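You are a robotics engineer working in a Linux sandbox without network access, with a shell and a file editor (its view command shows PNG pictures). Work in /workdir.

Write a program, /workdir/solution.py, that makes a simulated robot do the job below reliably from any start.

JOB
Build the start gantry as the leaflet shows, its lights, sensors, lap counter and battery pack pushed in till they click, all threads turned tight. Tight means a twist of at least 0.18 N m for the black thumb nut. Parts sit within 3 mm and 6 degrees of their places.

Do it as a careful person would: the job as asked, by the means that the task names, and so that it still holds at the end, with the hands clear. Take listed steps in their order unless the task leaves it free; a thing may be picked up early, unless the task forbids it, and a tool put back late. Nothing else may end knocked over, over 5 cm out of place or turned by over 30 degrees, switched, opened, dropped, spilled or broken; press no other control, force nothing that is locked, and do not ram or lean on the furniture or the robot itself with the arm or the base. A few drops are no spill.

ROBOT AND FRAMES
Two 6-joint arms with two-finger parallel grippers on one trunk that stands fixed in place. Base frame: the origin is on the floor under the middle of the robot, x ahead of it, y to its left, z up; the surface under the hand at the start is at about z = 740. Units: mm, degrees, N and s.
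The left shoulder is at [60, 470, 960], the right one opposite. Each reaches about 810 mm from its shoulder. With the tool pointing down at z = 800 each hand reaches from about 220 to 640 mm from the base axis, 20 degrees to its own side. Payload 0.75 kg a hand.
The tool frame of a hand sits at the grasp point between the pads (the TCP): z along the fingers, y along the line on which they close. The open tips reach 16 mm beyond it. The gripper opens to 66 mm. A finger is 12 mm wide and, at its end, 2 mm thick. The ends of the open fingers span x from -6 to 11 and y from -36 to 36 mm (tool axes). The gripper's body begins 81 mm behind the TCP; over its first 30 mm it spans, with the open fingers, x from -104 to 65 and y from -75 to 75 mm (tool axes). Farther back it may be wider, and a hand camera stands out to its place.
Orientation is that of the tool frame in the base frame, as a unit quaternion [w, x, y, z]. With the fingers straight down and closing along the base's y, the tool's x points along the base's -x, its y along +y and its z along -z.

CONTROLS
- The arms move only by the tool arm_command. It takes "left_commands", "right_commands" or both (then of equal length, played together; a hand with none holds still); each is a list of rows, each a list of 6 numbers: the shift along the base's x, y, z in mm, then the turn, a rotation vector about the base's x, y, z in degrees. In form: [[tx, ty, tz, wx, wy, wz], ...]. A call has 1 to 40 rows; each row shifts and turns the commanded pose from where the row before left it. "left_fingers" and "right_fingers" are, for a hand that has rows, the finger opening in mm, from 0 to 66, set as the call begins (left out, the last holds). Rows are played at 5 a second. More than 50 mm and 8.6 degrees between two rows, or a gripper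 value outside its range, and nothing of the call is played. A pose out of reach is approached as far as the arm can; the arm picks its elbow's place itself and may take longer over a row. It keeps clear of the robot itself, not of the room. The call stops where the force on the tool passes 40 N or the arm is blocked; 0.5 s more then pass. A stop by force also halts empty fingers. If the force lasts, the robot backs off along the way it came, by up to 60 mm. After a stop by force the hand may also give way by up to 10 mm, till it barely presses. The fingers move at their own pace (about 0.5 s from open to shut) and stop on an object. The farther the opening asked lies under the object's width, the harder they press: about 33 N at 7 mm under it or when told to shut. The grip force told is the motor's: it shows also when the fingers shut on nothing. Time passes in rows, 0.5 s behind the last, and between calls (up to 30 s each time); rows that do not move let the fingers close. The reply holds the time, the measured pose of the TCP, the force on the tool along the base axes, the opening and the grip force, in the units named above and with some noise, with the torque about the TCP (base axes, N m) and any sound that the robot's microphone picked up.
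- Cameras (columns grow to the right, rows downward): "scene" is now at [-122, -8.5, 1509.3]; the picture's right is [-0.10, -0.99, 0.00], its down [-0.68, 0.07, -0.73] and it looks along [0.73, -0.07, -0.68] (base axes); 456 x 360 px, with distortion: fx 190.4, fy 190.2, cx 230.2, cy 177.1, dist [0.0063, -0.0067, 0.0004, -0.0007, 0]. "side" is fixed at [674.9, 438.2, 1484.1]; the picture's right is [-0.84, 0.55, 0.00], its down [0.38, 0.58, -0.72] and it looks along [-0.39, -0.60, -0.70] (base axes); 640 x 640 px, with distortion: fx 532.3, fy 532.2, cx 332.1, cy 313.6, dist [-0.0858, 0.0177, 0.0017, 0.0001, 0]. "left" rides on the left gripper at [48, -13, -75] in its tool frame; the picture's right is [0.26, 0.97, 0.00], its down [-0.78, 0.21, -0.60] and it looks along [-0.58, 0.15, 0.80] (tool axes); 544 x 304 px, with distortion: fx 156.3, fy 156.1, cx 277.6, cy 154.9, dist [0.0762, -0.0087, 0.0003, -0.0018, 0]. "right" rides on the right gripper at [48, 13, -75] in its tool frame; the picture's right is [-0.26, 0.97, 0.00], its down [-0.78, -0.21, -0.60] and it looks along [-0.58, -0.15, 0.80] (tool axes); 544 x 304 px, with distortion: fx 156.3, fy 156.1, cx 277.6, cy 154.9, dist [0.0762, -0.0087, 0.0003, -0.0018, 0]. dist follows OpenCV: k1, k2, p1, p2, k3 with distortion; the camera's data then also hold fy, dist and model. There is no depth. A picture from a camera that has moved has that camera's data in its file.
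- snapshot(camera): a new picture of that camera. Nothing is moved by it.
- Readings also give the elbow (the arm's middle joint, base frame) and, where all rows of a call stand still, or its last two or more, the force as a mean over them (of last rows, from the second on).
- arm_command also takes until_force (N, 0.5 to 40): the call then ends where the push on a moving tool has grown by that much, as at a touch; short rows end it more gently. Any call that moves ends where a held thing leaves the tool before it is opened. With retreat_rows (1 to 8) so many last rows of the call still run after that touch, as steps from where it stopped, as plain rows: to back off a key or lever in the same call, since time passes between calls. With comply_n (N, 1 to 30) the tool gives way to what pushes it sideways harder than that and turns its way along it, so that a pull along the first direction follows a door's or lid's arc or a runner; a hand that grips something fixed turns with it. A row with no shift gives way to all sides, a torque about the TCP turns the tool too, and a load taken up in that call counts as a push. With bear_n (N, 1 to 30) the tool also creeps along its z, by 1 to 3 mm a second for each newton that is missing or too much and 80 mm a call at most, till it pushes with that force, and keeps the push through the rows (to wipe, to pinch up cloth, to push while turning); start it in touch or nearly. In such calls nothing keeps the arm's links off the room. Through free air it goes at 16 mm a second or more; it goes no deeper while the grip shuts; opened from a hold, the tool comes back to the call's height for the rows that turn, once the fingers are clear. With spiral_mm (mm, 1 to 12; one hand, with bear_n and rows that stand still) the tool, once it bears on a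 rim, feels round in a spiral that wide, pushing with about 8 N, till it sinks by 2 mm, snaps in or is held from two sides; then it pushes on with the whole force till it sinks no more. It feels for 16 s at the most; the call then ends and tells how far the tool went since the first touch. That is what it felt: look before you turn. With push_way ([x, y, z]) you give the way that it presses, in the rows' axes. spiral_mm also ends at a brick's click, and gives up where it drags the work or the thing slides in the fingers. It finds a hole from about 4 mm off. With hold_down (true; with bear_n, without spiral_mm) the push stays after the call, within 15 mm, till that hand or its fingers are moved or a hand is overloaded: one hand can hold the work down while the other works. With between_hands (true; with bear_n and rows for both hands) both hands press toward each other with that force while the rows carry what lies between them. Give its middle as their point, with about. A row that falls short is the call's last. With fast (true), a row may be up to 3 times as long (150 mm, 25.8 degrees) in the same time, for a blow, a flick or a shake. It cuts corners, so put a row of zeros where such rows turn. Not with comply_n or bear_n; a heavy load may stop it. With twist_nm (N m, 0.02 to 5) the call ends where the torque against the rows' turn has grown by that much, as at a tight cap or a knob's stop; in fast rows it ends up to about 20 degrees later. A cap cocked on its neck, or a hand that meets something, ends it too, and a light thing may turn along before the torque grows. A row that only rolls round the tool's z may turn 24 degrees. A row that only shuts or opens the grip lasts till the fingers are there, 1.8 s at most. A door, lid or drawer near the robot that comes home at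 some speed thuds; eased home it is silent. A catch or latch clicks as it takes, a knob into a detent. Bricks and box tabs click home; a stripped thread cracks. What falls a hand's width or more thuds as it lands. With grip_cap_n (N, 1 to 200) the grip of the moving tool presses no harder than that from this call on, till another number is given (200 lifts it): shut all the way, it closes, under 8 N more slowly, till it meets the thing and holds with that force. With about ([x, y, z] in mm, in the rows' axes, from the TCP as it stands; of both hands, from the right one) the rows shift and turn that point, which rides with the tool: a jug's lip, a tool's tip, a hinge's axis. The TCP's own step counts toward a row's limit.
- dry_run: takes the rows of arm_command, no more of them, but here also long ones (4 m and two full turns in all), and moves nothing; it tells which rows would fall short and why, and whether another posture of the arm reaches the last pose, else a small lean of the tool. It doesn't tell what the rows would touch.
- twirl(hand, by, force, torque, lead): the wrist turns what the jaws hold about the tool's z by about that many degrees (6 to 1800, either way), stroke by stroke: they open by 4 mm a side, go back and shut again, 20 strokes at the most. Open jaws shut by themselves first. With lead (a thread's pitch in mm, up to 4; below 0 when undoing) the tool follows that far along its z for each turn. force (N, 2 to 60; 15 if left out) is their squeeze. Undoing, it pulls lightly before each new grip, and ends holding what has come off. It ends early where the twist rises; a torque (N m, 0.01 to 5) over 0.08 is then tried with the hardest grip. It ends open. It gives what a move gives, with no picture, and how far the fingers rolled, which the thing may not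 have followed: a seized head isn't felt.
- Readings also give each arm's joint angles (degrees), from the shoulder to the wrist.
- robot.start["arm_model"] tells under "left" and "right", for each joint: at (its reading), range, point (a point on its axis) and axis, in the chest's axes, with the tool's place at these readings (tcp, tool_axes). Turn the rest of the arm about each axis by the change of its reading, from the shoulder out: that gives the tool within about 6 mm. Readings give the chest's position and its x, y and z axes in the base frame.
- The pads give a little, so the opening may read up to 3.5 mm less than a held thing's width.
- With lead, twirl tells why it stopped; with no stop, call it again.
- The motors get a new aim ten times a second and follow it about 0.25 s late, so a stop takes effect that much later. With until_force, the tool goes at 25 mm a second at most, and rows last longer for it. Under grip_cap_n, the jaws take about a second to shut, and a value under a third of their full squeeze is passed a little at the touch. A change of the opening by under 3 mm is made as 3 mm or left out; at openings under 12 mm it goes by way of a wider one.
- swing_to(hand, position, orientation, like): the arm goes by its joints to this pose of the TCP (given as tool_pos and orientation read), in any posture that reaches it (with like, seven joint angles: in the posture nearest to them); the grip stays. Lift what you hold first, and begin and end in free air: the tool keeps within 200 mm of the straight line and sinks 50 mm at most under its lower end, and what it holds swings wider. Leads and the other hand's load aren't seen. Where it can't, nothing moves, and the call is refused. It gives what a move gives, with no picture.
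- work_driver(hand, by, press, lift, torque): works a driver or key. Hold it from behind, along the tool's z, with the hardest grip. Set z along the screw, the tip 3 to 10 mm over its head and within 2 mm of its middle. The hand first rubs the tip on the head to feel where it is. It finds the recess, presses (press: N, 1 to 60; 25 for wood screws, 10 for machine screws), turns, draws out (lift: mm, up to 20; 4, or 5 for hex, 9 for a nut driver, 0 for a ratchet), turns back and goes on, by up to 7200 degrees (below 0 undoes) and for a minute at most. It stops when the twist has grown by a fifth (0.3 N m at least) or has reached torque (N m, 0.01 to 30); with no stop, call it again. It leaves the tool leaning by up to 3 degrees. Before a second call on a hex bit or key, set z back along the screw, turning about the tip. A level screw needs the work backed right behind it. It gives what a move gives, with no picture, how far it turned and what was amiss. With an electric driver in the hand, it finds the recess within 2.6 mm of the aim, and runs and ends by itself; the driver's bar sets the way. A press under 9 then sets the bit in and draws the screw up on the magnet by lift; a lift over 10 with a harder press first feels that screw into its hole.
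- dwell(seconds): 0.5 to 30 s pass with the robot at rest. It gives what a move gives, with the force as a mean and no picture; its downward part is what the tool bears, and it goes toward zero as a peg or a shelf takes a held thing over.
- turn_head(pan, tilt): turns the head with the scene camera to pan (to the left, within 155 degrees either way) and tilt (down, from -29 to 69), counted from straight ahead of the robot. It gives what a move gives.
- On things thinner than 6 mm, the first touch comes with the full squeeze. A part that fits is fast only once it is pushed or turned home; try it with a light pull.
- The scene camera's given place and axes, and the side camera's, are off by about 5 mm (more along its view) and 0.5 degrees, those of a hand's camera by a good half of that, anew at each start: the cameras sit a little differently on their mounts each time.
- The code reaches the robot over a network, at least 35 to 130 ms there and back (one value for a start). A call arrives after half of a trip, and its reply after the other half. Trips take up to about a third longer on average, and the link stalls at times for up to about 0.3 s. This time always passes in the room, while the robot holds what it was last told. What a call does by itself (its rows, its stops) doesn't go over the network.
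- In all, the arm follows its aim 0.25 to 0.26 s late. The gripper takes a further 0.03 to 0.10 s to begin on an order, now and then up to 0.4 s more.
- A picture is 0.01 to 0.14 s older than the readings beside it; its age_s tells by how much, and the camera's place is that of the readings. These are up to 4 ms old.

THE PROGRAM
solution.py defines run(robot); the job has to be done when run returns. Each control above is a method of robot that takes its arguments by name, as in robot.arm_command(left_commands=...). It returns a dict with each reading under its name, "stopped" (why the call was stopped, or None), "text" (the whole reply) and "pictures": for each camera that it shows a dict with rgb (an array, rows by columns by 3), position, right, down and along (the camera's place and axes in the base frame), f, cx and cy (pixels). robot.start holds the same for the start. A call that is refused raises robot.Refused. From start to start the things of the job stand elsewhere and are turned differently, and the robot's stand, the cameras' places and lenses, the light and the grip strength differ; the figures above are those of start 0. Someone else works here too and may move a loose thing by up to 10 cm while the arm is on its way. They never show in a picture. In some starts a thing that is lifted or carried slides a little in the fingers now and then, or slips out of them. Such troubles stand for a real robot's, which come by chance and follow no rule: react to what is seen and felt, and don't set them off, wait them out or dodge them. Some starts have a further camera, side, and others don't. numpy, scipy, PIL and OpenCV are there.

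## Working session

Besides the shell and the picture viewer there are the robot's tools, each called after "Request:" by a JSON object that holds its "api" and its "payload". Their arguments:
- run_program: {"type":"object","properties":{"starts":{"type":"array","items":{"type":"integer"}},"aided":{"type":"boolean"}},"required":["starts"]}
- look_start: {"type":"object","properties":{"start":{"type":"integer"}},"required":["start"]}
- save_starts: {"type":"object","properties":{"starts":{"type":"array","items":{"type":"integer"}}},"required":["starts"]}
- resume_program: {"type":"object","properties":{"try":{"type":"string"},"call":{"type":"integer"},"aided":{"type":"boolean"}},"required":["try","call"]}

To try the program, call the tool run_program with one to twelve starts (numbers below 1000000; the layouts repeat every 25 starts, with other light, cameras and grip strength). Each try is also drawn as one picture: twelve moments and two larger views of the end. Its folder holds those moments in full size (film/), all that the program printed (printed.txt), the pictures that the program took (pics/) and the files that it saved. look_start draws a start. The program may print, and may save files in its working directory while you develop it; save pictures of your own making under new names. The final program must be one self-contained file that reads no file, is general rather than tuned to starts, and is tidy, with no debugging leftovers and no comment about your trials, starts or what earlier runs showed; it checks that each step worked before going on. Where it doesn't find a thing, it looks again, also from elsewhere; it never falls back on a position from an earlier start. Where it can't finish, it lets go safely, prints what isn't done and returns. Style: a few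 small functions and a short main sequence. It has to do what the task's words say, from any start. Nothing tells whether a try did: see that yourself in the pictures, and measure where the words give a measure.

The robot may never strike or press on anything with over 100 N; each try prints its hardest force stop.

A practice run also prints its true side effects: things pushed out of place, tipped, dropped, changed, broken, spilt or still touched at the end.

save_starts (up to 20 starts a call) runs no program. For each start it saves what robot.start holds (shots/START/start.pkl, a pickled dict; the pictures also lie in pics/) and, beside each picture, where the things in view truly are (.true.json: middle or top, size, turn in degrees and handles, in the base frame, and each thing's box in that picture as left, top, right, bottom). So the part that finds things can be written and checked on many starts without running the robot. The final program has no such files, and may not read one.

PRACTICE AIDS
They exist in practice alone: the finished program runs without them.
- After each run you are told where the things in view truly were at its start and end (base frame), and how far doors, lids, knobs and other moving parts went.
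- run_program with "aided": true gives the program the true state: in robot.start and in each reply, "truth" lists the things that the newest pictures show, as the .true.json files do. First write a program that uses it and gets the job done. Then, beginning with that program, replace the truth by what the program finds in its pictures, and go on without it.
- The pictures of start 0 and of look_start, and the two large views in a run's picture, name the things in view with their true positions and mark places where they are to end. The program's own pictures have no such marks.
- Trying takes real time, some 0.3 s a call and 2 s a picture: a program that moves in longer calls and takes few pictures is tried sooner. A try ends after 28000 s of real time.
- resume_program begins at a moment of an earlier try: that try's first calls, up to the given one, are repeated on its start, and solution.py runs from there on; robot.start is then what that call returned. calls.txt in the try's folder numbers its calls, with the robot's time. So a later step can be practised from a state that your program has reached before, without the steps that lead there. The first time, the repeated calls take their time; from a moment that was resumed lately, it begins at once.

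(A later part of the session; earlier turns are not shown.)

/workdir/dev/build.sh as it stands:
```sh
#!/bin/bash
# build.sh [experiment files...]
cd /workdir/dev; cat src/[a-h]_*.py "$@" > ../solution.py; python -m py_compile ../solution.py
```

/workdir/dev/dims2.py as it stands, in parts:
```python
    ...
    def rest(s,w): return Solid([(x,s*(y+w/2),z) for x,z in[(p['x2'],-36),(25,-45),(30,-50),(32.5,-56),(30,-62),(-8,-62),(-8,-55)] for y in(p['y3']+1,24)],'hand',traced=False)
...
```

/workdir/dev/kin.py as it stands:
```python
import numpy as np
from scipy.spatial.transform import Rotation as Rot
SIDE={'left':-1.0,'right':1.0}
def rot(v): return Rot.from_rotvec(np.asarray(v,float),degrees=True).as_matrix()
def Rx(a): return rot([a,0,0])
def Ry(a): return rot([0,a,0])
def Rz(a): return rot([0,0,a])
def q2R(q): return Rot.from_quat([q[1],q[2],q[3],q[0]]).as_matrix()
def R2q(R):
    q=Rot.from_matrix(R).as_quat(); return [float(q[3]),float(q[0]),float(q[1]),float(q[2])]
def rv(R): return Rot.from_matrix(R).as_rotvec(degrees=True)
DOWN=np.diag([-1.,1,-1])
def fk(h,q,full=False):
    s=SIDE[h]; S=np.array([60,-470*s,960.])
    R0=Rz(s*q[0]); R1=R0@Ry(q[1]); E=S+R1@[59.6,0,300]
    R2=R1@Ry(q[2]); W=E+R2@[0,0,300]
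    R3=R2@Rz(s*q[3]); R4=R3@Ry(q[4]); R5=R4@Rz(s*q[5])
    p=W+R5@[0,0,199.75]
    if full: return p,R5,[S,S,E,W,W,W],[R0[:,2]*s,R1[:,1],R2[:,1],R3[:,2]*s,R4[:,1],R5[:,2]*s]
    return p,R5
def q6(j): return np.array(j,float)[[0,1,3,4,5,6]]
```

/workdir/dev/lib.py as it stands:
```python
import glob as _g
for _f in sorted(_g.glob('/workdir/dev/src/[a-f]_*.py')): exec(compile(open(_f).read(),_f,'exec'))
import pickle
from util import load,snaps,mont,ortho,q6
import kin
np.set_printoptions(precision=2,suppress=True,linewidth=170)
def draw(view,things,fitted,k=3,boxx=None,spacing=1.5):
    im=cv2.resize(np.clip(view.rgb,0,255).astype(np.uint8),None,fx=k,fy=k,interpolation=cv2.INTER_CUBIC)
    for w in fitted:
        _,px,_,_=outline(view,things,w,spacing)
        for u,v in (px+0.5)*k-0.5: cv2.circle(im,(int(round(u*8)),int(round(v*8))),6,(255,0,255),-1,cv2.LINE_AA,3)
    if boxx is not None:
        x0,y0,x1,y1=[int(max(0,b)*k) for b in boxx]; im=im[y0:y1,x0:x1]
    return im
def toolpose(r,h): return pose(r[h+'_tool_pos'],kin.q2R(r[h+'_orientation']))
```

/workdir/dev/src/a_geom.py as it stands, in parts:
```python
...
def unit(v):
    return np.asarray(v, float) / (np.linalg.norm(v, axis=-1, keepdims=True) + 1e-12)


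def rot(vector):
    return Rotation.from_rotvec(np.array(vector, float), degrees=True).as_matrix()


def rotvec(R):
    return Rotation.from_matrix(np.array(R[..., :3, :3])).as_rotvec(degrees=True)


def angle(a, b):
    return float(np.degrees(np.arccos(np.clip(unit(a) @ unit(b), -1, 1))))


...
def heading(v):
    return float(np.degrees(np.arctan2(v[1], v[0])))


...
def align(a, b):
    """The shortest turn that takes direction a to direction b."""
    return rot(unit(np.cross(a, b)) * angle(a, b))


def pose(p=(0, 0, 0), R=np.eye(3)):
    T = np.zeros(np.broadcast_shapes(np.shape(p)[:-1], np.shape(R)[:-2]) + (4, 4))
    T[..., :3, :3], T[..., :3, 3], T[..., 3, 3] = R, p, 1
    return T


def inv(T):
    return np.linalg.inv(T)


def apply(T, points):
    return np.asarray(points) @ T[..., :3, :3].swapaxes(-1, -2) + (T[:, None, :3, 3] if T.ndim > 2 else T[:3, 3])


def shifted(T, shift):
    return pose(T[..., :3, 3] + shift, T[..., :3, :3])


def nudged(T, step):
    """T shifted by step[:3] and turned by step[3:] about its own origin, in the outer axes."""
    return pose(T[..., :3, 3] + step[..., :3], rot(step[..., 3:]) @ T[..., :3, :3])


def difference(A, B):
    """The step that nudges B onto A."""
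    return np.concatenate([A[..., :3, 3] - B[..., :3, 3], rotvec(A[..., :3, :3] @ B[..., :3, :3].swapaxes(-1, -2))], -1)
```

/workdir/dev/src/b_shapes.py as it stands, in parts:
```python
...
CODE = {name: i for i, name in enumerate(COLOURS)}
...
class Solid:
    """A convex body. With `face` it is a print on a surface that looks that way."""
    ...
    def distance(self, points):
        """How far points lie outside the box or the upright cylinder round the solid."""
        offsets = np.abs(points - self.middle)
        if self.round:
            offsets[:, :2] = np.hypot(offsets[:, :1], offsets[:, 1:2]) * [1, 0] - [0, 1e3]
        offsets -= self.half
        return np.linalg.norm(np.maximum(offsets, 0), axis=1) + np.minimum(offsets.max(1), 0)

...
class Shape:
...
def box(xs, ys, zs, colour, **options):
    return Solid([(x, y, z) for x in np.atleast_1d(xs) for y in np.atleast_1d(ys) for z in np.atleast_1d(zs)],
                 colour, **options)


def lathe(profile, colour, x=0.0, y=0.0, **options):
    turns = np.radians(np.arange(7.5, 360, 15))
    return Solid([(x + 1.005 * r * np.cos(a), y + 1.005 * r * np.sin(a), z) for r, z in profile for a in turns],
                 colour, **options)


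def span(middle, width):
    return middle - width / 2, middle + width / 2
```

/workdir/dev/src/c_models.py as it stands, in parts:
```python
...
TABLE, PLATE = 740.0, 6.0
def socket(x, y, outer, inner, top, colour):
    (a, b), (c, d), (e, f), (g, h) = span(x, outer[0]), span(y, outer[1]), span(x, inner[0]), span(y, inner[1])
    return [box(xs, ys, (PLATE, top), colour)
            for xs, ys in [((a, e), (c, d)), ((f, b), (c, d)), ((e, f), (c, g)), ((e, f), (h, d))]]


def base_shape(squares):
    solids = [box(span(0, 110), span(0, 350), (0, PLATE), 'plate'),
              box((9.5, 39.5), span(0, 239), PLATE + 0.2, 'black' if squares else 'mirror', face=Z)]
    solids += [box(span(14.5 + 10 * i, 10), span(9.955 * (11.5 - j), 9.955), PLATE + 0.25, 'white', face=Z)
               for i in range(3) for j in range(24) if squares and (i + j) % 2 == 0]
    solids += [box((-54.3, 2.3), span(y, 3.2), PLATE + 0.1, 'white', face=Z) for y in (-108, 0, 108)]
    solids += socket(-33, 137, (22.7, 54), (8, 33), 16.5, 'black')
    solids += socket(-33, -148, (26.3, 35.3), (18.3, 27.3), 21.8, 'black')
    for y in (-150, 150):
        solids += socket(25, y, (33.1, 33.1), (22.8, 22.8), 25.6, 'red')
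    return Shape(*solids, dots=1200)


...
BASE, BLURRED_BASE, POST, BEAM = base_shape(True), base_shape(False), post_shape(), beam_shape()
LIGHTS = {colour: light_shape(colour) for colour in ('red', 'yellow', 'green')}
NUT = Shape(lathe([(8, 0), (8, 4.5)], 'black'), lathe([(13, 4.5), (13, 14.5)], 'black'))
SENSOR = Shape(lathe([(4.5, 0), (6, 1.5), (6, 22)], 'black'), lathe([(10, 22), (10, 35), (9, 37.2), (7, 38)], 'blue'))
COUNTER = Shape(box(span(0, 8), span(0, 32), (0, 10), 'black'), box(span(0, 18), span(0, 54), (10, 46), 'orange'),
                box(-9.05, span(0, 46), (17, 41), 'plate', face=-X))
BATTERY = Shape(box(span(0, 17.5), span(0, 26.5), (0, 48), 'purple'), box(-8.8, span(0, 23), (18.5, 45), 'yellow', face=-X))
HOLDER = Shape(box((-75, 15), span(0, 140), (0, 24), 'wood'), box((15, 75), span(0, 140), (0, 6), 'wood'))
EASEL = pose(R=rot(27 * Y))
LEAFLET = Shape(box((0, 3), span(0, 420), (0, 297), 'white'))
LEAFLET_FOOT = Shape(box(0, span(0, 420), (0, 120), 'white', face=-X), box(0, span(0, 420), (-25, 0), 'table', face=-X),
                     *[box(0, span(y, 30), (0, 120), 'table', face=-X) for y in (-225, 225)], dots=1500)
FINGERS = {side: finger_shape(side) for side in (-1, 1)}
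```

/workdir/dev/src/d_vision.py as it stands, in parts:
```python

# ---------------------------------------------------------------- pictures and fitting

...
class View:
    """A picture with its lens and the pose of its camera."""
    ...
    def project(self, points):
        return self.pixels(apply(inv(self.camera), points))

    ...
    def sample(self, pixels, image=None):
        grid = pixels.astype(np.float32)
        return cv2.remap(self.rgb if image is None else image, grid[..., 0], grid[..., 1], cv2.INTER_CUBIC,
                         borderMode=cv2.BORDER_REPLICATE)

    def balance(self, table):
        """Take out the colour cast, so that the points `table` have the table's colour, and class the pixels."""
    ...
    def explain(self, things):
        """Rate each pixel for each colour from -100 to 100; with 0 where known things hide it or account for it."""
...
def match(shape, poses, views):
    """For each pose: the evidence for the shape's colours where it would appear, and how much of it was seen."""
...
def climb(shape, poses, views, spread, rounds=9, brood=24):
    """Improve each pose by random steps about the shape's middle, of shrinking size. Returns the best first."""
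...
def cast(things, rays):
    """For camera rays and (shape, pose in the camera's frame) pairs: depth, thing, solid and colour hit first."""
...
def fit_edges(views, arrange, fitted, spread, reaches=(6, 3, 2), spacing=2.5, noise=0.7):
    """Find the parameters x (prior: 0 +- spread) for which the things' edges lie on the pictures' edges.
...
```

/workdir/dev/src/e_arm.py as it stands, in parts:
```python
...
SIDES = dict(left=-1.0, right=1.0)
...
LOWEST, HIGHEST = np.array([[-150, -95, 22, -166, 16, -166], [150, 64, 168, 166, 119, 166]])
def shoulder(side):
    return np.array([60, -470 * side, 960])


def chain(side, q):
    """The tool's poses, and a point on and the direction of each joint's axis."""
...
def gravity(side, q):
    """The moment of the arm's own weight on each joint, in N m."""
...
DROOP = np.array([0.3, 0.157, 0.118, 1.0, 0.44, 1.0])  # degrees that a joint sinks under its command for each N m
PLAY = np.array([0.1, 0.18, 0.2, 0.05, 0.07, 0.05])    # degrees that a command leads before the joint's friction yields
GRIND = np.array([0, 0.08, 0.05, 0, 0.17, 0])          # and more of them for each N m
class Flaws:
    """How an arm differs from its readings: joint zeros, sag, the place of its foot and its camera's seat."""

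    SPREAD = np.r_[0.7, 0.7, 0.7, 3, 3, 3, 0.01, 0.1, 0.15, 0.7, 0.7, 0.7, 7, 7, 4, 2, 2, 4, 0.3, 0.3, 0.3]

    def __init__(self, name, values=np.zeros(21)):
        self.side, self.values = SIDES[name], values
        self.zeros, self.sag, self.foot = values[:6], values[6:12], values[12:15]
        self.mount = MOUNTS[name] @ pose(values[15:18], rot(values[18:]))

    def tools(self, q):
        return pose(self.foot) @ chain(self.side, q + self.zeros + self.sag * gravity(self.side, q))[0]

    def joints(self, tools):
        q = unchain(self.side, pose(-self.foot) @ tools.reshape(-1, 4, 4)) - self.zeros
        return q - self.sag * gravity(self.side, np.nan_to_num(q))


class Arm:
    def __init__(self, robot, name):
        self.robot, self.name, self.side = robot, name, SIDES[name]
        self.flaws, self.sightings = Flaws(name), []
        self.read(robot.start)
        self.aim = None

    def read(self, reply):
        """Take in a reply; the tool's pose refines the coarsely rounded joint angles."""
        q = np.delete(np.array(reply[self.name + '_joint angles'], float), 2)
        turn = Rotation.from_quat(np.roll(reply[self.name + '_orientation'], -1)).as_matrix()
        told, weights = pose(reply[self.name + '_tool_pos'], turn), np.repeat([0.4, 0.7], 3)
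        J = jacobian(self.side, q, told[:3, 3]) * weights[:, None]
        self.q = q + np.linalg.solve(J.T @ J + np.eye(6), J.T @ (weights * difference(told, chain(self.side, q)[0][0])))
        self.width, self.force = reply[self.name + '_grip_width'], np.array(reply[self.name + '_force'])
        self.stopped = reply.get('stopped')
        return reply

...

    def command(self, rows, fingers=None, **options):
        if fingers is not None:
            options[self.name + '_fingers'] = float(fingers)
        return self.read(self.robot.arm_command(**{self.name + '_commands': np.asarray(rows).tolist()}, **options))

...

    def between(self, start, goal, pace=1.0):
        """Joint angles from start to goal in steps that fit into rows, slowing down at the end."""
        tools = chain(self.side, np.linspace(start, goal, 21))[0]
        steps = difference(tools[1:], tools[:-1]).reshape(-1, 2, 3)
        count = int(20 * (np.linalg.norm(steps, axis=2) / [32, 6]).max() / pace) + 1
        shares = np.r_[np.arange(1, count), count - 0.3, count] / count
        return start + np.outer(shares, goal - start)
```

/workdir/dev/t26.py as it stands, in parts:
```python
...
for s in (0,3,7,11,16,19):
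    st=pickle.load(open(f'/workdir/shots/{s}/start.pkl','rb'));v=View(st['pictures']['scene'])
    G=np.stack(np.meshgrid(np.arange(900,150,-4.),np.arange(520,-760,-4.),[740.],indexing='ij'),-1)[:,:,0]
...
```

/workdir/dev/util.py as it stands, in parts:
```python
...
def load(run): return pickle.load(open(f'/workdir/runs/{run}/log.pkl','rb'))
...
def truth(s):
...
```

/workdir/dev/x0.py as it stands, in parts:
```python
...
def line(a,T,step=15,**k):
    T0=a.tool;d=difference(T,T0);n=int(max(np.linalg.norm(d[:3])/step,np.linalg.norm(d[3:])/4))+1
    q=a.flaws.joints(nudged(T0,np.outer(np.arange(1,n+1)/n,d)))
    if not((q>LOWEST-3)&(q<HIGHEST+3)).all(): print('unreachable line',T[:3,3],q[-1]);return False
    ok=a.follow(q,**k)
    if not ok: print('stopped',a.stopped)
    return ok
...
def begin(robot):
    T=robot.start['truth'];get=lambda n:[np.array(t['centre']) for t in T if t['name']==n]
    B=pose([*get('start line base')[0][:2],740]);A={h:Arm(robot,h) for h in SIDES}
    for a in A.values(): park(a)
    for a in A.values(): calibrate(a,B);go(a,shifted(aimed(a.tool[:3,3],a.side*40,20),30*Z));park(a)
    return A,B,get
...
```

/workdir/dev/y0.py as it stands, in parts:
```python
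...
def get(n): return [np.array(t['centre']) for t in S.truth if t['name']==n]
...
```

```bash
cd /workdir/dev; python - <<'E'
s=open('src/c_models.py').read()
a=s.index('LEAFLET_FOOT');b=s.index('FINGERS =')
s=s[:a]+s[b:]
s=s.replace("    solids += socket(-33, 137","    solids += [] if squares else [box(span(0, 140), span(0, 380), 0, 'table', face=Z)]\n    solids += socket(-33, 137")
open('src/c_models.py','w').write(s)
E
cat > t27.py <<'E'
from lib import *
import json,time,util
def grid(xs, ys, zs):
    return np.stack(np.meshgrid(xs, ys, zs, indexing='ij'), -1)
def spot(shape, view, places, R=np.eye(3)):
    poses = pose(places.reshape(-1, 3), R)
    return climb(shape, poses[np.argsort(-match(shape, poses, [view])[0])[:3]], [view], [8, 8, 0, 0, 0, 3], rounds=12)[0]
def patches(mask):
    _,lab,stats,_=cv2.connectedComponentsWithStats(cv2.morphologyEx(np.uint8(mask),cv2.MORPH_OPEN,np.ones((3,3))))
    return stats[lab,4]*(lab>0)
for s in range(25):
    st=pickle.load(open(f'/workdir/shots/{s}/start.pkl','rb'));v=View(st['pictures']['scene']);t0=time.time()
    tr={t["name"]:t for t in util.truth(s)}
    G=grid(np.arange(150,950,5),np.arange(-850,650,5),TABLE)[:,:,0]
    v.balance(G[20:90:3,80:230:3].reshape(-1,3));px=v.project(G)
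    r,g,b=cv2.split(v.sample(px))
    lo,hi=np.percentile(G[patches((g>1.17*r)&(g>1.1*b))>500],[0.2,99.8],axis=0)
    over=((G>=lo)&(G<=hi)).all(-1)
    places=G[::3,::3][over[::3,::3]]
    B=spot(BLURRED_BASE,v,places);H=spot(HOLDER,v,places)
    v.explain([(BASE,B)])
    a=patches(over&(v.sample(px,v.evidence[CODE['white']].astype(np.float32))>0));P=G[a==a.max()]
    P=P[P[:,0]<P[:,0].min()+50];L=pose([np.percentile(P[:,0],6),(P[:,1].min()+P[:,1].max())/2,TABLE])@EASEL
    L0=L;x,cov,n=fit_edges([v],lambda x:[[(LEAFLET,inv(v.camera)@nudged(L,x))]],[0],[8,15,.1,.1,.1,3],reaches=(4,3,2),spacing=1.5);L=nudged(L,x)
    b=np.array(tr['start line base']['centre']);l=tr.get('leaflet')
    print(s,(lo-b)[:2].round(),(hi-b)[:2].round(),'base',(B[:3,3]-b)[:2].round(),round(heading(B[:3,0]),1),'leaf',(L0[:3,3]-l['centre'])[:2].round(),(L[:3,3]-l['centre'])[:2].round(),round(heading(L[:3,1])-90-l['yaw']-90,1),n[0],'holder',(H[:3,3]-B[:3,3])[:2].round(),round(heading(H[:3,0])),'%.1fs'%(time.time()-t0))
E
python t27.py
```

```text
0 [-250. -575.] [294. 435.] base [ 4. -2.] 1.1 leaf [-88.  -9.] [-71.  -7.] -0.0 [240.     0.71] holder [ -53. -285.] -5 1.0s
1 [-210. -560.] [300. 435.] base [6. 2.] -0.7 leaf [-86.  -8.] [-78.   2.] -0.3 [314.     0.87] holder [ -54. -278.] -2 0.9s
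2 [-205. -560.] [305. 435.] base [6. 1.] 0.4 leaf [-83.  -4.] [-77.   3.] 0.1 [291.     0.85] holder [ -57. -275.] -4 0.8s
3 [-250. -555.] [300. 440.] base [2. 6.] 1.7 leaf [-94.  94.] [-88.  95.] -1.4 [210.    0.6] holder [ -61. -272.] -6 0.9s
4 [-225. -575.] [285. 425.] base [-7. -7.] 0.4 leaf [-99.  16.] [-94.  -8.] -1.0 [266.     0.74] holder [ -56. -277.] -1 0.8s
5 [-220. -575.] [275. 425.] base [-5. -6.] -0.3 leaf [-97. -48.] [-90. -65.] -0.5 [310.     0.55] holder [ -58. -280.] 2 0.7s
6 [-220. -565.] [315. 440.] base [2. 6.] -0.2 leaf [-89.  -4.] [-90.   6.] -0.5 [283.     0.58] holder [ -58. -278.] 3 0.9s
7 [-170. -570.] [281. 430.] base [ 1. -4.] -0.1 leaf [-87.   6.] [-83.  -5.] -0.7 [273.     0.68] holder [ -60. -278.] 1 0.8s
8 [-250. -550.] [300. 440.] base [4. 6.] 1.2 leaf [-89.   9.] [-87.  14.] -0.3 [213.     0.92] holder [ -52. -277.] -4 1.1s
9 [-220. -550.] [285. 430.] base [-6.  2.] 1.2 leaf [-102.   -7.] [-105.    2.] -0.0 [253.     0.69] holder [ -60. -277.] -4 1.0s
10 [-215. -565.] [285. 430.] base [4. 1.] 0.7 leaf [-86.  60.] [-80.  64.] -0.8 [250.     0.49] holder [ -57. -282.] -6 1.0s
11 [-225. -570.] [270. 440.] base [-3.  6.] 2.2 leaf [-87. -16.] [-73.   3.] 0.3 [245.     0.71] holder [ -52. -286.] -2 1.0s
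12 [-225. -555.] [275. 440.] base [-1.  7.] -0.1 leaf [-96.  28.] [-97.  28.] -1.3 [260.     0.61] holder [ -60. -274.] 0 0.8s
13 [-220. -570.] [305. 440.] base [ 3. -0.] -0.7 leaf [-92.  -4.] [-79.   3.] -1.5 [250.     0.67] holder [ -59. -278.] 0 1.0s
14 [-250. -560.] [295. 435.] base [4. 2.] -1.2 leaf [-88.  -3.] [-88.   1.] -0.7 [303.     0.85] holder [ -64. -272.] 2 1.0s
15 [-205. -570.] [310. 425.] base [11. -6.] 1.3 leaf [-77. -14.] [-79.  -2.] -0.9 [295.     0.78] holder [ -60. -269.] -1 0.8s
16 [-215. -570.] [298. 425.] base [ 2. -7.] -0.6 leaf [-91. -20.] [-84. -18.] 0.1 [327.     0.67] holder [ -61. -277.] 3 0.8s
17 [-210. -570.] [290. 430.] base [ 6. -0.] 0.6 leaf [-85. -30.] [-77. -49.] -0.5 [243.     0.59] holder [ -54. -275.] 2 0.8s
18 [-215. -550.] [290. 445.] base [-1.  9.] -0.3 leaf [-94.  90.] [-90.  81.] -1.2 [265.    0.6] holder [ -59. -276.] -3 0.7s
19 [-250. -565.] [305. 435.] base [5. 4.] 0.5 leaf [-82.  96.] [-75. 104.] -0.1 [267.     0.46] holder [ -55. -276.] 0 0.9s
20 [-235. -585.] [335. 440.] base [27. -3.] 0.2 leaf [-60. -17.] [-62.  -1.] 0.5 [245.     0.64] holder [ -61. -280.] 3 1.0s
21 [-220. -570.] [290. 430.] base [-3. -4.] 0.4 leaf [-92.  80.] [-89.  75.] 0.3 [223.    0.5] holder [ -57. -280.] -1 0.9s
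22 [-255. -565.] [300. 440.] base [2. 0.] -0.9 leaf [  13. -200.] [  10. -204.] -0.3 [215.    0.1] holder [ -63. -280.] -2 0.9s
23 [-210. -565.] [300. 440.] base [10.  5.] 0.2 leaf [-81.  -4.] [-70.   5.] 0.1 [247.     0.72] holder [ -56. -280.] -2 0.8s
24 [-215. -570.] [305. 430.] base [ 2. -3.] -0.5 leaf [-84.  93.] [-76.  84.] -3.2 [271.     0.46] holder [ -56. -273.] 0 0.8s
```

```bash
cd /workdir/dev; cat > src/f_world.py <<'E'


# ---------------------------------------------------------------- the workplace and the room in it

class Trouble(Exception):
    """Something did not go as planned."""


class Thing:
    """A shape at a pose, None while unknown. A part has a sort too, and a seat on the base once it is put there."""

    def __init__(self, shape, T=None, sort=None):
        self.shape, self.T, self.sort, self.seat = shape, T, sort, None


class World:
    def __init__(self, robot):
        self.robot = robot
        self.arms = [Arm(self, name) for name in SIDES]
        self.base, self.holder, self.leaflet = Thing(BASE), Thing(HOLDER), Thing(LEAFLET)
        self.parts = [Thing(sort.shape, sort=sort) for sort in SORTS for _ in range(sort.count)]
        self.room, self.bounds = [], None

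    def things(self, *skipped):
        """The shapes and poses of all that is known to be on the table."""
        skipped += tuple(arm.held for arm in self.arms)
        return [(thing.shape, thing.T) for thing in [self.base, self.holder, self.leaflet] + self.parts
                if thing.T is not None and thing not in skipped]

    def move_base(self, T):
        """Note where the base is, level on the table, with all that is built on it."""
        self.base.T = pose([*T[:2, 3], TABLE], rot(heading(T[:3, 0]) * Z))
        for part in self.parts:
            if part.seat is not None:
                part.T = self.base.T @ part.seat


def hand_balls():
    """Balls that fill the hand, with a margin: x, y, z, radius, and the share of the opening that is added to y."""
    balls = [(53, 0, -85, 24, 0), (30, 0, -92, 16, 0), (-4, 0, -120, 36, 0), (0, 0, -160, 48, 0), (0, 0, -200, 48, 0)]
    balls += [(x, y, -92, 19, 0) for x in (-9, 4) for y in np.linspace(-61, 61, 7)]
    for back in (1, 5, 10, 16, 23, 31, 40, 50, 61, 72):
        radius = min(0.8 + 0.19 * back, 11)
        balls += [(x, side * (min(1.4 + 0.4 * back, 27) - radius), 16 - back, radius + 0.05 * back, side / 2)
                  for x in np.linspace(radius - 0.2 - back / 3, 10.1 + 0.25 * back - radius, 3) for side in (-1, 1)]
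    return np.array(balls + [(-50, 0, -128, 26, 0), (-78, 0, -122, 34, 0), (-92, 0, -114, 32, 0)])


HAND = hand_balls()
TRUNK = Shape(box((-400, 182), (-700, 700), (700, 840), 'black'),
              *[lathe([(r, 800), (r, top)], 'black', 60, y) for y in (-470, 470) for r, top in [(100, 870), (65, 1000)]])


def hand_at(tools, openings):
    """The middles of the hand's balls."""
    return apply(tools, HAND[:, :3]) + (np.reshape(openings, (-1, 1)) * HAND[:, 4])[..., None] * tools[:, None, :3, 1]


def pinch(gaps, margin):
    """The cost of leaving so little room: 0 with the margin, 1 at a touch and steeply more beyond."""
    return np.clip(1 - gaps / margin, 0, 1) ** 2 + 4 * np.maximum(-gaps, 0)


def crowding(balls, radii, things, margin):
    """For each set of balls, the cost of how near it comes to the things."""
    cost, reach = np.zeros(len(balls)), radii + margin
    low, high = (balls - reach[:, None]).min(1), (balls + reach[:, None]).max(1)
    for shape, T in things:
        corners = apply(T, shape.points)
        sets = np.flatnonzero(((high > corners.min(0)) & (low < corners.max(0))).all(1))
        n, m = np.nonzero(balls[sets, :, 2] - reach < corners[:, 2].max())
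        local = apply(inv(T), balls[sets[n], m])
        near = (np.abs(local - shape.middle) < np.ptp(shape.points, axis=0) / 2 + reach[m, None]).all(1)
        if near.any():
            gaps = np.min([s.distance(local[near]) for s in shape.solids if not s.flat], 0) - radii[m[near]]
            least = np.full(len(balls), np.inf)
            np.minimum.at(least, sets[n[near]], gaps)
            cost += pinch(least, margin)
    return cost


def strain(q):
    """The cost of joint angles near their limits; infinite beyond them."""
    room = np.nan_to_num(np.minimum(q - LOWEST, HIGHEST - q), nan=-1)
    return np.where(room.min(1) > 0, 2 * (np.clip(1 - room / [20, 15, 25, 20, 20, 15], 0, 1) ** 2).sum(1), np.inf)


def risk(arm, q, openings, things, margin):
    """The cost of how near the arm comes to the things, the room and the robot itself at these joint angles."""
    tools = arm.flaws.tools(q)
    hand, joints = hand_at(tools, openings), chain(arm.side, q)[1] + arm.flaws.foot
    forearm = joints[:, 3:4] + np.linspace(0.1, 1, 9)[:, None] * (joints[:, 2:3] - joints[:, 3:4])
    folded = (np.linalg.norm(hand[:, -2:, None] - forearm[:, None, :3], axis=3) - HAND[-2:, 3:4]).min((1, 2)) - 24
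    things = things + arm.world.room + [(TRUNK, pose(arm.flaws.foot))]
    cost = crowding(np.hstack([hand, forearm]), np.r_[HAND[:, 3], [38] * 9], things, margin) + pinch(folded, 5)
    if arm.held:
        dots = arm.held.shape.dots[::len(arm.held.shape.dots) // 80]
        cost += crowding(apply(tools @ arm.grip, dots), np.zeros(len(dots)), things, margin)
    return cost


# ---------------------------------------------------------------- moving about

DOWN = np.diag([-1.0, 1, -1])
BLOCKED = 8.0  # a cost that is too high to take


def aimed(azimuth, lean, roll=0.0):
    """The tool pointing down, leaned so that it points toward the azimuth, and rolled."""
    return rot(np.multiply.outer(azimuth, Z)) @ rot(np.multiply.outer(lean, -Y)) @ DOWN @ rot(np.multiply.outer(roll, Z))


def ladder(arm, q):
    """Joint angles for the same tool pose and for higher ones, drawn in toward the shoulder."""
    tool = arm.flaws.tools(q[None])[0]
    inward = unit((shoulder(arm.side) - tool[:3, 3]) * [1, 1, 0])
    rungs = arm.flaws.joints(shifted(tool, np.array([45 * Z, 100 * Z + 15 * inward, 170 * Z + 50 * inward])))
    return [q, *rungs[np.isfinite(strain(rungs))]]


def travel(arm, tool):
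    """Take the tool to a pose by the shortest of several ways that keeps clear of everything."""
    goal, things = arm.flaws.joints(tool)[0], arm.world.things()
    if np.isinf(strain(goal[None])[0]):
        raise Trouble('a place is out of reach')

    def toll(a, b):
        path = arm.between(a, b, 0.7)
        costs = risk(arm, path, arm.width, things, 22)
        return 0.1 * len(path) + costs.sum() + 1000 * (costs.max() > 2 * BLOCKED) if a is not b else 0

    rises, falls = ladder(arm, arm.q), ladder(arm, goal)
    up, down = [toll(rises[0], q) for q in rises], [toll(q, falls[0]) for q in falls]
    cost, i, j = min((up[i] + toll(a, b) + down[j], i, j) for i, a in enumerate(rises) for j, b in enumerate(falls))
    if cost > 1000 and risk(arm, arm.q[None], arm.width, things, 22)[0] < 2 * BLOCKED:
        raise Trouble('there is no free way')
    for q in [rises[i]] * (i > 0) + [falls[j]] * (j > 0) + [goal]:
        arm.follow(arm.between(arm.q, q, 0.6 if arm.held else 1.0))


def glide(arm, tool, stride=12.0):
    """Take the tool to a pose in a straight line."""
    step = difference(tool, arm.tool)
    count = int(max(np.linalg.norm(step[:3]) / stride, np.linalg.norm(step[3:]) / 4)) + 1
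    path = arm.flaws.joints(nudged(arm.tool, np.outer(np.arange(1, count + 1) / count, step)))
    path = path[np.isfinite(path).all(1)]
    if len(path):
        arm.follow(np.clip(path, LOWEST - 3, HIGHEST + 3))


def park(arm):
    """Take the arm out of the other's way, unless it is there."""
    tool = pose([270, -470 * arm.side, 1000], aimed(0, 0))
    if np.linalg.norm(difference(tool, arm.tool)) > 30:
        travel(arm, tool)


def take_turn(arm):
    for other in arm.world.arms:
        if other is not arm:
            park(other)
E
python - <<'E'
s=open('src/e_arm.py').read()
s=s.replace("np.r_[0.7, 0.7, 0.7, 3, 3, 3, 0.01, 0.1, 0.15, 0.7, 0.7, 0.7, 7, 7, 4,","np.r_[1.2, 0.7, 0.7, 3, 3, 3, 0.01, 0.1, 0.15, 0.7, 0.7, 0.7, 14, 12, 4,")
s=s.replace('''    def __init__(self, robot, name):
        self.robot, self.name, self.side = robot, name, SIDES[name]
        self.flaws, self.sightings = Flaws(name), []
        self.read(robot.start)
        self.aim = None
''','''    """One arm. `aim` is its commanded pose where that is known, `grip` the pose of the held part in the tool's frame."""

    def __init__(self, world, name):
        self.world, self.robot, self.name, self.side = world, world.robot, name, SIDES[name]
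        self.flaws, self.aim, self.held, self.grip = Flaws(name), None, None, None
        self.read(self.robot.start)
''')
a=s.index("    def command(");b=s.index("    def between(")
s=s[:a]+'''    def command(self, rows, **options):
        reply = self.read(self.robot.arm_command(**{self.name + '_commands': np.asarray(rows).tolist()}, **options))
        if reply['stopped']:
            self.aim = None
            raise Trouble(reply['stopped'])
        return reply

    def fingers(self, opening, rows=3):
        if self.aim is None:
            self.anchor()
        self.command(np.zeros((rows, 6)), **{self.name + '_fingers': float(np.clip(opening, 0, 66))})

    def eased(self, q, way=0):
        """The commands that bring the joints to q as they move that way, or let them hang there at rest."""
        moments = gravity(self.side, q)
        return q - DROOP * moments + way * (PLAY + GRIND * np.abs(moments))

    def anchor(self):
        """Make the commanded pose known again, as is needed at the start and after a stop."""
        aim = chain(self.side, self.eased(self.q))[0][0]
        turn = np.roll(Rotation.from_matrix(aim[:3, :3]).as_quat(), 1)
        self.read(self.robot.swing_to(hand=self.name, position=aim[:3, 3].tolist(), orientation=turn.tolist()))
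        self.aim = aim

    def play(self, commands, **options):
        """Send joint commands as rows, split where they are too long."""
        if self.aim is None:
            self.anchor()
        aims = [self.aim]
        for goal in chain(self.side, commands)[0]:
            step = difference(goal, aims[-1])
            parts = int(max(np.linalg.norm(step[:3]) / 45, np.linalg.norm(step[3:]) / 8.4)) + 1
            aims += list(nudged(aims[-1], np.outer(np.arange(1, parts + 1) / parts, step)))
        for first in range(0, len(aims) - 1, 40):
            batch = np.array(aims[first:first + 41])
            self.command(difference(batch[1:], batch[:-1]), **options)
            self.aim = batch[-1]

    def follow(self, path, **options):
        """Move through joint angles, each joint's command leading by its play."""
        steps = np.diff(np.vstack([self.q, path]), axis=0)
        commands = self.eased(path, np.where(np.abs(steps) > 0.02, np.sign(steps), 0))
        self.play(np.vstack([commands, commands[-1]]), **options)

'''+s[b:]
s=s.replace('''        self.width, self.force = reply[self.name + '_grip_width'], np.array(reply[self.name + '_force'])
        self.stopped = reply.get('stopped')
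''','''        self.width, self.force = reply[self.name + '_grip_width'], np.array(reply[self.name + '_force'])
        self.moment = np.array(reply[self.name + '_moment'])
''')
open('src/e_arm.py','w').write(s)
s=open('src/c_models.py').read()
s+='''

class Sort:
    """What the parts of one kind share.

    colour is the one to look for; fold is the symmetry about z; rests are the directions that may point up, each with
    the cost of setting the part down so; holds are (point, closing axis, width) for the fingers.
    """

    def __init__(self, name, count, shape, colour, fold, rests, holds):
        self.name, self.count, self.shape, self.colour = name, count, shape, CODE[colour]
        self.spins = pose(R=rot(np.outer(np.arange(fold) * 360 / fold, Z)))
        self.rests, self.holds = rests, holds
        self.mark = shape.dots[shape.colours == self.colour].mean(0)


NEVER = np.inf
BEAMS = Sort('beam', 1, BEAM, 'white', 1, [(Z, 0)], [((0, 0, 8), X, 32)])
COUNTERS = Sort('lap counter', 1, COUNTER, 'orange', 1, [(X, 0), (-X, 0), (Y, 1), (-Y, 1), (-Z, 0.5), (Z, 2.5)],
                [((0, 0, 30), Y, 54), ((0, 0, 32), X, 18), ((0, 14, 30), X, 18), ((0, -14, 30), X, 18), ((0, 0, 23), Z, 46)])
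BATTERIES = Sort('battery pack', 1, BATTERY, 'purple', 1, [(X, 0), (-X, 0), (Y, 0.2), (-Y, 0.2), (Z, 0.7), (-Z, 0.7)],
                 [((0, 0, z), axis, width) for z in (24, 35) for axis, width in [(Y, 26.5), (X, 17.5)]])
LAMPS = [Sort(colour + ' light', 1, shape, colour, 24, [(rot(4 * Y) @ X, 0.5), (Z, NEVER)], [((0, 0, 30), Y, 22)])
         for colour, shape in LIGHTS.items()]
SENSORS = Sort('lane sensor', 2, SENSOR, 'blue', 24, [(X, 0.5), (-Z, NEVER), (Z, NEVER)], [((0, 0, 30), Y, 20)])
POSTS = Sort('post', 2, POST, 'steel', 4, [(Z, 0), (X, 0)], [((0, 0, 62), Y, 22)])
NUTS = Sort('thumb nut', 2, NUT, 'black', 24, [(Z, 0), (-Z, 0)], [((0, 0, 9.5), Y, 26)])
SORTS = [BEAMS, COUNTERS, BATTERIES, *LAMPS, SENSORS, POSTS, NUTS]
'''
open('src/c_models.py','w').write(s)
s=open('src/a_geom.py').read()
s=s.replace('''def rot(vector):
    return Rotation.from_rotvec(np.array(vector, float), degrees=True).as_matrix()
''','''def rot(vector):
    return Rotation.from_rotvec(np.array(vector, float), degrees=True).as_matrix()


def grid(*ranges):
    return np.stack(np.meshgrid(*ranges, indexing='ij'), -1).astype(float)
''')
s=s.replace("    return rot(unit(np.cross(a, b)) * angle(a, b))","    return rot(unit(np.cross(a, b) + 1e-6 * Y) * angle(a, b))")
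open('src/a_geom.py','w').write(s)
E
cat > src/g_look.py <<'E'


# ---------------------------------------------------------------- looking

def look(arm):
    """A picture from the hand's camera, with the fingers marked as hiding what lies behind them."""
    arm.read(arm.robot.dwell(seconds=0.5))
    view = View(arm.robot.snapshot(camera=arm.name)['pictures'][arm.name], arm.tool @ arm.flaws.mount)
    view.balance(grid(*np.linspace(*arm.world.bounds, 80).T[:2], TABLE).reshape(-1, 3))
    view.fingers = [(FINGERS[s], inv(arm.flaws.mount) @ pose(s * (arm.width + 1) / 2 * Y)) for s in (-1, 1)]
    view.explain(view.fingers)
    return view


def seen_by(view, things):
    return [(shape, inv(view.camera) @ T) for shape, T in things]


def viewpoint(arm, target, distance, elevation=70, earlier=()):
    """A tool pose that shows the target from about that far and high, but not from where earlier views saw it."""
    turns = aimed(*grid(np.arange(0, 360, 30), [0, 20, 40, 60], np.arange(-150, 181, 30)).reshape(-1, 3).T)
    tools = pose(target - turns @ apply(arm.flaws.mount, distance * unit([0, -0.15, 1])), turns)
    q, lines = arm.flaws.joints(tools), unit((tools @ arm.flaws.mount)[:, :3, 3] - target)
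    cost = strain(q) + np.nan_to_num(np.abs(q - arm.q)).max(1) / 120 + ((np.degrees(np.arcsin(lines[:, 2])) - elevation) / 20) ** 2
    for view in earlier:
        cost += 4 * np.exp((lines @ unit(view.camera[:3, 3] - target) - 1) / 0.12)
    best = np.argsort(cost)[:min(150, np.isfinite(cost).sum())]
    if not len(best):
        return np.inf, None
    things = arm.world.things()
    hidden = cast([(shape, pose(-target - 20 * Z) @ T) for shape, T in things], lines[best])[0]
    cost = cost[best] + 3 * risk(arm, q[best], 66, things, 20) + 3 * ((hidden > 25) & (hidden < distance))
    return cost.min(), tools[best[cost.argmin()]]


def look_at(world, target, distance, elevation=70, earlier=(), arms=None):
    """A picture of the target by the arm that is best placed for it, or None."""
    arms = arms or world.arms
    choices = [viewpoint(arm, target, distance, elevation, earlier) for arm in arms]
    costs = [cost + np.linalg.norm(target - arm.tool[:3, 3]) / 400 for arm, (cost, _) in zip(arms, choices)]
    best = int(np.argmin(costs))
    if costs[best] > 2 * BLOCKED:
        return None
    take_turn(arms[best])
    if arms[best].width < 60:
        arms[best].fingers(66, 1)
    travel(arms[best], choices[best][1])
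    return look(arms[best])


def patch_sizes(mask):
    _, labels, stats, _ = cv2.connectedComponentsWithStats(cv2.morphologyEx(np.uint8(mask), cv2.MORPH_OPEN, np.ones((3, 3))))
    return stats[labels, cv2.CC_STAT_AREA] * (labels > 0)


def overview(world):
    """Find the table, the base, the holder and the leaflet roughly with the head's camera."""
    world.robot.turn_head(pan=-5, tilt=48)
    view = View(world.robot.snapshot(camera='scene')['pictures']['scene'])
    plane = grid(np.arange(150, 950, 5), np.arange(-850, 650, 5), TABLE)[:, :, 0]
    view.balance(plane[20:90:3, 80:230:3].reshape(-1, 3))
    pixels = view.project(plane)
    red, green, blue = cv2.split(view.sample(pixels))
    low, high = world.bounds = np.percentile(plane[patch_sizes((green > 1.17 * red) & (green > 1.1 * blue)) > 500], [0.2, 99.8], 0)
    on_table = ((plane >= low) & (plane <= high)).all(-1)
    poses = pose(plane[::3, ::3][on_table[::3, ::3]])
    for thing, shape in [(world.base, BLURRED_BASE), (world.holder, HOLDER)]:
        thing.T = climb(shape, poses[np.argsort(-match(shape, poses, [view])[0])[:3]], [view], [8, 8, 0, 0, 0, 2], 12)[0]
    view.explain(seen_by(view, [(BASE, world.base.T)]))
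    sizes = patch_sizes(on_table & (view.sample(pixels, np.float32(view.evidence[CODE['white']])) > 0))
    paper = plane[sizes > sizes.max() / 8]
    paper = paper[(paper[:, 0] > world.base.T[0, 3]) & (paper[:, 0] < plane[sizes == sizes.max()][:, 0].min() + 50)]
    world.leaflet.T = pose([np.percentile(paper[:, 0], 6), (paper[:, 1].min() + paper[:, 1].max()) / 2, TABLE]) @ EASEL
    walls = box((high[0], 1500), (-1500, 1500), (0, 2000), 'white'), box((-500, 1500), (-1500, low[1]), (0, 2000), 'white')
    world.room = [(Shape(solid, dots=20), pose()) for solid in [*walls, box((0, 1500), (-1500, 1500), (0, TABLE), 'table')]]


# ---------------------------------------------------------------- calibration

# place from the base's middle (y toward the arm's own side), azimuth, lean and roll
STATIONS = [((-60, 60, 155), 30, 15, 0), ((-40, 110, 145), -10, 25, -35), ((-70, 20, 140), 75, 20, 50),
            ((-90, 40, 155), 0, 55, 0), ((-20, 90, 140), 40, 5, -60), ((-50, 70, 140), 60, 30, 160)]


def sight_base(arm, view, doubt):
    """The camera's pose as the base in the picture gives it, and a matrix that weighs its errors; None if unclear."""
    base, camera = arm.world.base.T, view.camera
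    if doubt:
        values = arm.flaws.values + doubt * np.random.default_rng(0).normal(size=(250, 21)) * Flaws.SPREAD
        cameras = np.array([f.tools(arm.q[None])[0] @ f.mount for f in [Flaws(arm.name, v) for v in values]])
        poses = camera @ inv(cameras) @ base
        poses = poses[np.argsort(-match(BLURRED_BASE, poses, [view])[0])[:5]]
        camera = base @ inv(climb(BLURRED_BASE, poses, [view], [8, 8, 8, 2, 2, 3], 12, 20)[0]) @ camera
    x, covariance, counts = fit_edges([view], lambda x: [[(BASE, inv(nudged(camera, x)) @ base)] + view.fingers], [0],
                                      [8, 8, 8, 4, 4, 4], (6, 4, 2, 2), 3)
    if counts[0, 0] > 120 and counts[0, 1] > 0.65:
        return nudged(camera, x), np.linalg.cholesky(inv(covariance + np.diag(np.repeat([0.15, 0.04], 3) ** 2))).T


def fit_flaws(name, sightings):
    q, cameras, weights = map(np.array, zip(*sightings))

    def misfit(x):
        flaws = Flaws(name, x * Flaws.SPREAD)
        return np.r_[(weights @ difference(flaws.tools(q) @ flaws.mount, cameras)[..., None]).ravel(), x]

    return Flaws(name, least_squares(misfit, np.zeros(21), loss='soft_l1', f_scale=2).x * Flaws.SPREAD)


def calibrate(arm):
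    """Learn the arm's flaws from pictures of the base in several postures."""
    take_turn(arm)
    sightings = []
    for count, (place, azimuth, lean, roll) in enumerate(STATIONS * 2):
        if count >= len(STATIONS) == len(sightings):
            break
        place = arm.world.base.T[:3, 3] + np.multiply(place, [1, -arm.side, 1])
        places = place + np.outer(np.arange(0, 150, 15), unit((shoulder(arm.side) - place) * [1, 1, 0]))
        tools = pose(places, aimed(arm.side * azimuth, lean, arm.side * roll))
        q = arm.flaws.joints(tools)
        costs = strain(q) + risk(arm, np.nan_to_num(q), 66, arm.world.things(), 25) + 0.2 * np.arange(len(q))
        if costs.min() < BLOCKED:
            travel(arm, tools[costs.argmin()])
            sighting = sight_base(arm, look(arm), [1, 0.5, 0.3, 0][min(len(sightings), 3)])
            if sighting:
                sightings.append((arm.q, *sighting))
                arm.flaws = fit_flaws(arm.name, sightings)
    if len(sightings) < 4:
        raise Trouble(f'the {arm.name} hand does not see the base well enough')


def survey(world):
    """Pictures of the whole table from the hands."""
    low, high = world.bounds
    targets = grid(np.arange(max(low[0], 200) + 70, high[0] - 100, 150), np.linspace(high[1] - 100, low[1] + 120, 6), TABLE)
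    targets = targets[:, :, 0].swapaxes(0, 1)
    targets[1::2] = targets[1::2, ::-1].copy()
    views = []
    for target in targets.reshape(-1, 3):
        behind, aside, _ = apply(inv(world.leaflet.T), target)
        if behind < 0 or abs(aside) > 210:
            views.append(look_at(world, target, 250))
    return [view for view in views if view]
E
cat > z0.py <<'E'

import pickle,time,os
np.set_printoptions(precision=2,suppress=True,linewidth=170)
LOG=[]
def save(): pickle.dump(LOG,open('log.pkl','wb'))
def state(w):
    return dict(bounds=w.bounds,room=w.room and [s.points for s,_ in w.room],fixed=[t.T for t in(w.base,w.holder,w.leaflet)],parts=[(p.T,p.seat) for p in w.parts],
      arms=[(a.flaws.values,a.aim,None if a.held is None else w.parts.index(a.held),a.grip,a.q,a.width) for a in w.arms])
def restore(robot,d):
    w=World(robot);w.bounds=d['bounds'];w.room=[(Shape(Solid(p,'white'),dots=20),pose()) for p in d['room']]
    for t,T in zip((w.base,w.holder,w.leaflet),d['fixed']): t.T=T
    for p,(T,s) in zip(w.parts,d['parts']): p.T,p.seat=T,s
    for a,(v,aim,h,g,q,wd) in zip(w.arms,d['arms']): a.flaws=Flaws(a.name,v);a.aim=aim;a.held=None if h is None else w.parts[h];a.grip=g;a.q=q;a.width=wd
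    return w
class Spy:
    def __init__(s,r): s.r,s.start,s.Refused,s.n,s.t=r,r.start,r.Refused,0,0
    def __getattr__(s,k):
        def f(**kw):
            s.n+=1;o=getattr(s.r,k)(**kw);s.t=o.get('t',s.t)
            if k=='snapshot': s.pic=o['pictures'][kw['camera']];kw['camera']=='scene' and LOG.append(dict(kind='scene',pic=s.pic))
            elif k!='dry_run':
                for l in o['text'].split('\n'):
                    if not l.startswith(('left_','right_','t:','chest','head')) and l.strip() and 'joints allow' not in l: print('      ||',l[:160])
            return o
        return f
_look=look
def look(arm):
    v=_look(arm);v.index=sum(e['kind']=='snap' for e in LOG)
    LOG.append(dict(kind='snap',cam=arm.name,tag=__import__('sys')._getframe(1).f_code.co_name,pic=arm.robot.pic,q=arm.q,width=arm.width,state=state(arm.world),t=arm.robot.t));return v
_cmd=Arm.command
def _logged(a,rows,**k):
    q0,aim=a.q,a.aim
    try: return _cmd(a,rows,**k)
    finally:
        if aim is not None:
            for row in np.asarray(rows,float): aim=nudged(aim,row)
        LOG.append(dict(kind='cmd',arm=a.name,q0=q0,q=a.q,aim=aim,n=len(rows),F=a.force,M=a.moment,stop=a.aim is None,k=k,t=a.robot.t,w=a.width,call=a.robot.n))
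        if aim is not None:
            d=difference(chain(a.side,a.eased(a.q))[0][0],aim)
            if np.linalg.norm(d[:3])>12 and not k and not getattr(a,'pushing',0): print('      ** lag',a.name,d.round(1),a.q.round(),'t',a.robot.t)
Arm.command=_logged
def checkpoint(w,name):
    pickle.dump(state(w),open(f'state_{name}.pkl','wb'));print('CHECKPOINT',name,'call',w.robot.n,'t',w.robot.t,'cpu %.0f'%time.process_time())
def run(robot):
    try: main(Spy(robot))
    finally: save()
E
cat > z1.py <<'E'
def main(robot):
    w=World(robot)
    for a in w.arms: park(a)
    overview(w);w.room.append((Shape(box((0,1500),(-1500,1500),(0,TABLE+106),'table'),dots=20),pose()))
    for a in w.arms: calibrate(a)
    checkpoint(w,'cal')
    vs=survey(w);print(len(vs),'views');checkpoint(w,'survey')
E
sed -i 's/\[a-h\]/[a-k]/' build.sh; sed -i 's/\[a-f\]/[a-k]/' lib.py; ./build.sh z0.py z1.py; cat > fake.py <<'E'
from lib import *
exec(open('z0.py').read())
class Fake:
    class Refused(Exception): pass
    def __init__(s,n=1): s.start=pickle.load(open(f'/workdir/shots/{n}/start.pkl','rb'));s.n=s.t=0
    def turn_head(s,**k): pass
    def snapshot(s,camera): s.pic=s.start['pictures'][camera];return s.start
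E
cat > t28.py <<'E'
from fake import *
for n in (1,3):
    w=World(Fake(n))
    def follow(a,path,**k): a.q=path[-1];print('  move',a.name,len(path),a.tool[:3,3].round(),a.q.round())
    Arm.follow=follow;Arm.fingers=lambda *a:None;look=lambda a:1;sight_base=lambda *a:None
    t=time.time()
    for a in w.arms: park(a)
    overview(w);w.room.append((Shape(box((0,1500),(-1500,1500),(0,TABLE+106),'table'),dots=20),pose()))
    STATIONS=STATIONS[:6]
    if n==3:
      for a in w.arms:
        try: calibrate(a)
        except Trouble as e: print(e)
    print(time.time()-t)
    if n==1: print(len(survey(w)),time.time()-t)
E
python t28.py
```

```text
  move left 19 [ 270.  470. 1000.] [  0. -27. 128.   0.  80.   0.]
  move right 7 [ 270. -470. 1000.] [  0. -27. 128.   0.  80.   0.]
1.4126920700073242
  move left 8 [256. 298. 894.] [ 26.  -8. 135.  24.  56.  12.]Traceback (most recent call last):
  File "/workdir/dev/t28.py", line 15, in <module>
    if n==1: print(len(survey(w)),time.time()-t)
                       ~~~~~~^^^
  File "/workdir/dev/src/g_look.py", line 142, in survey
    views.append(look_at(world, target, 250))
                 ~~~~~~~^^^^^^^^^^^^^^^^^^^^
  File "/workdir/dev/src/g_look.py", line 48, in look_at
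    return look(arms[best])
  File "/workdir/dev/src/g_look.py", line 7, in look
    arm.read(arm.robot.dwell(seconds=0.5))
             ^^^^^^^^^^^^^^^
AttributeError: 'Fake' object has no attribute 'dwell'
```

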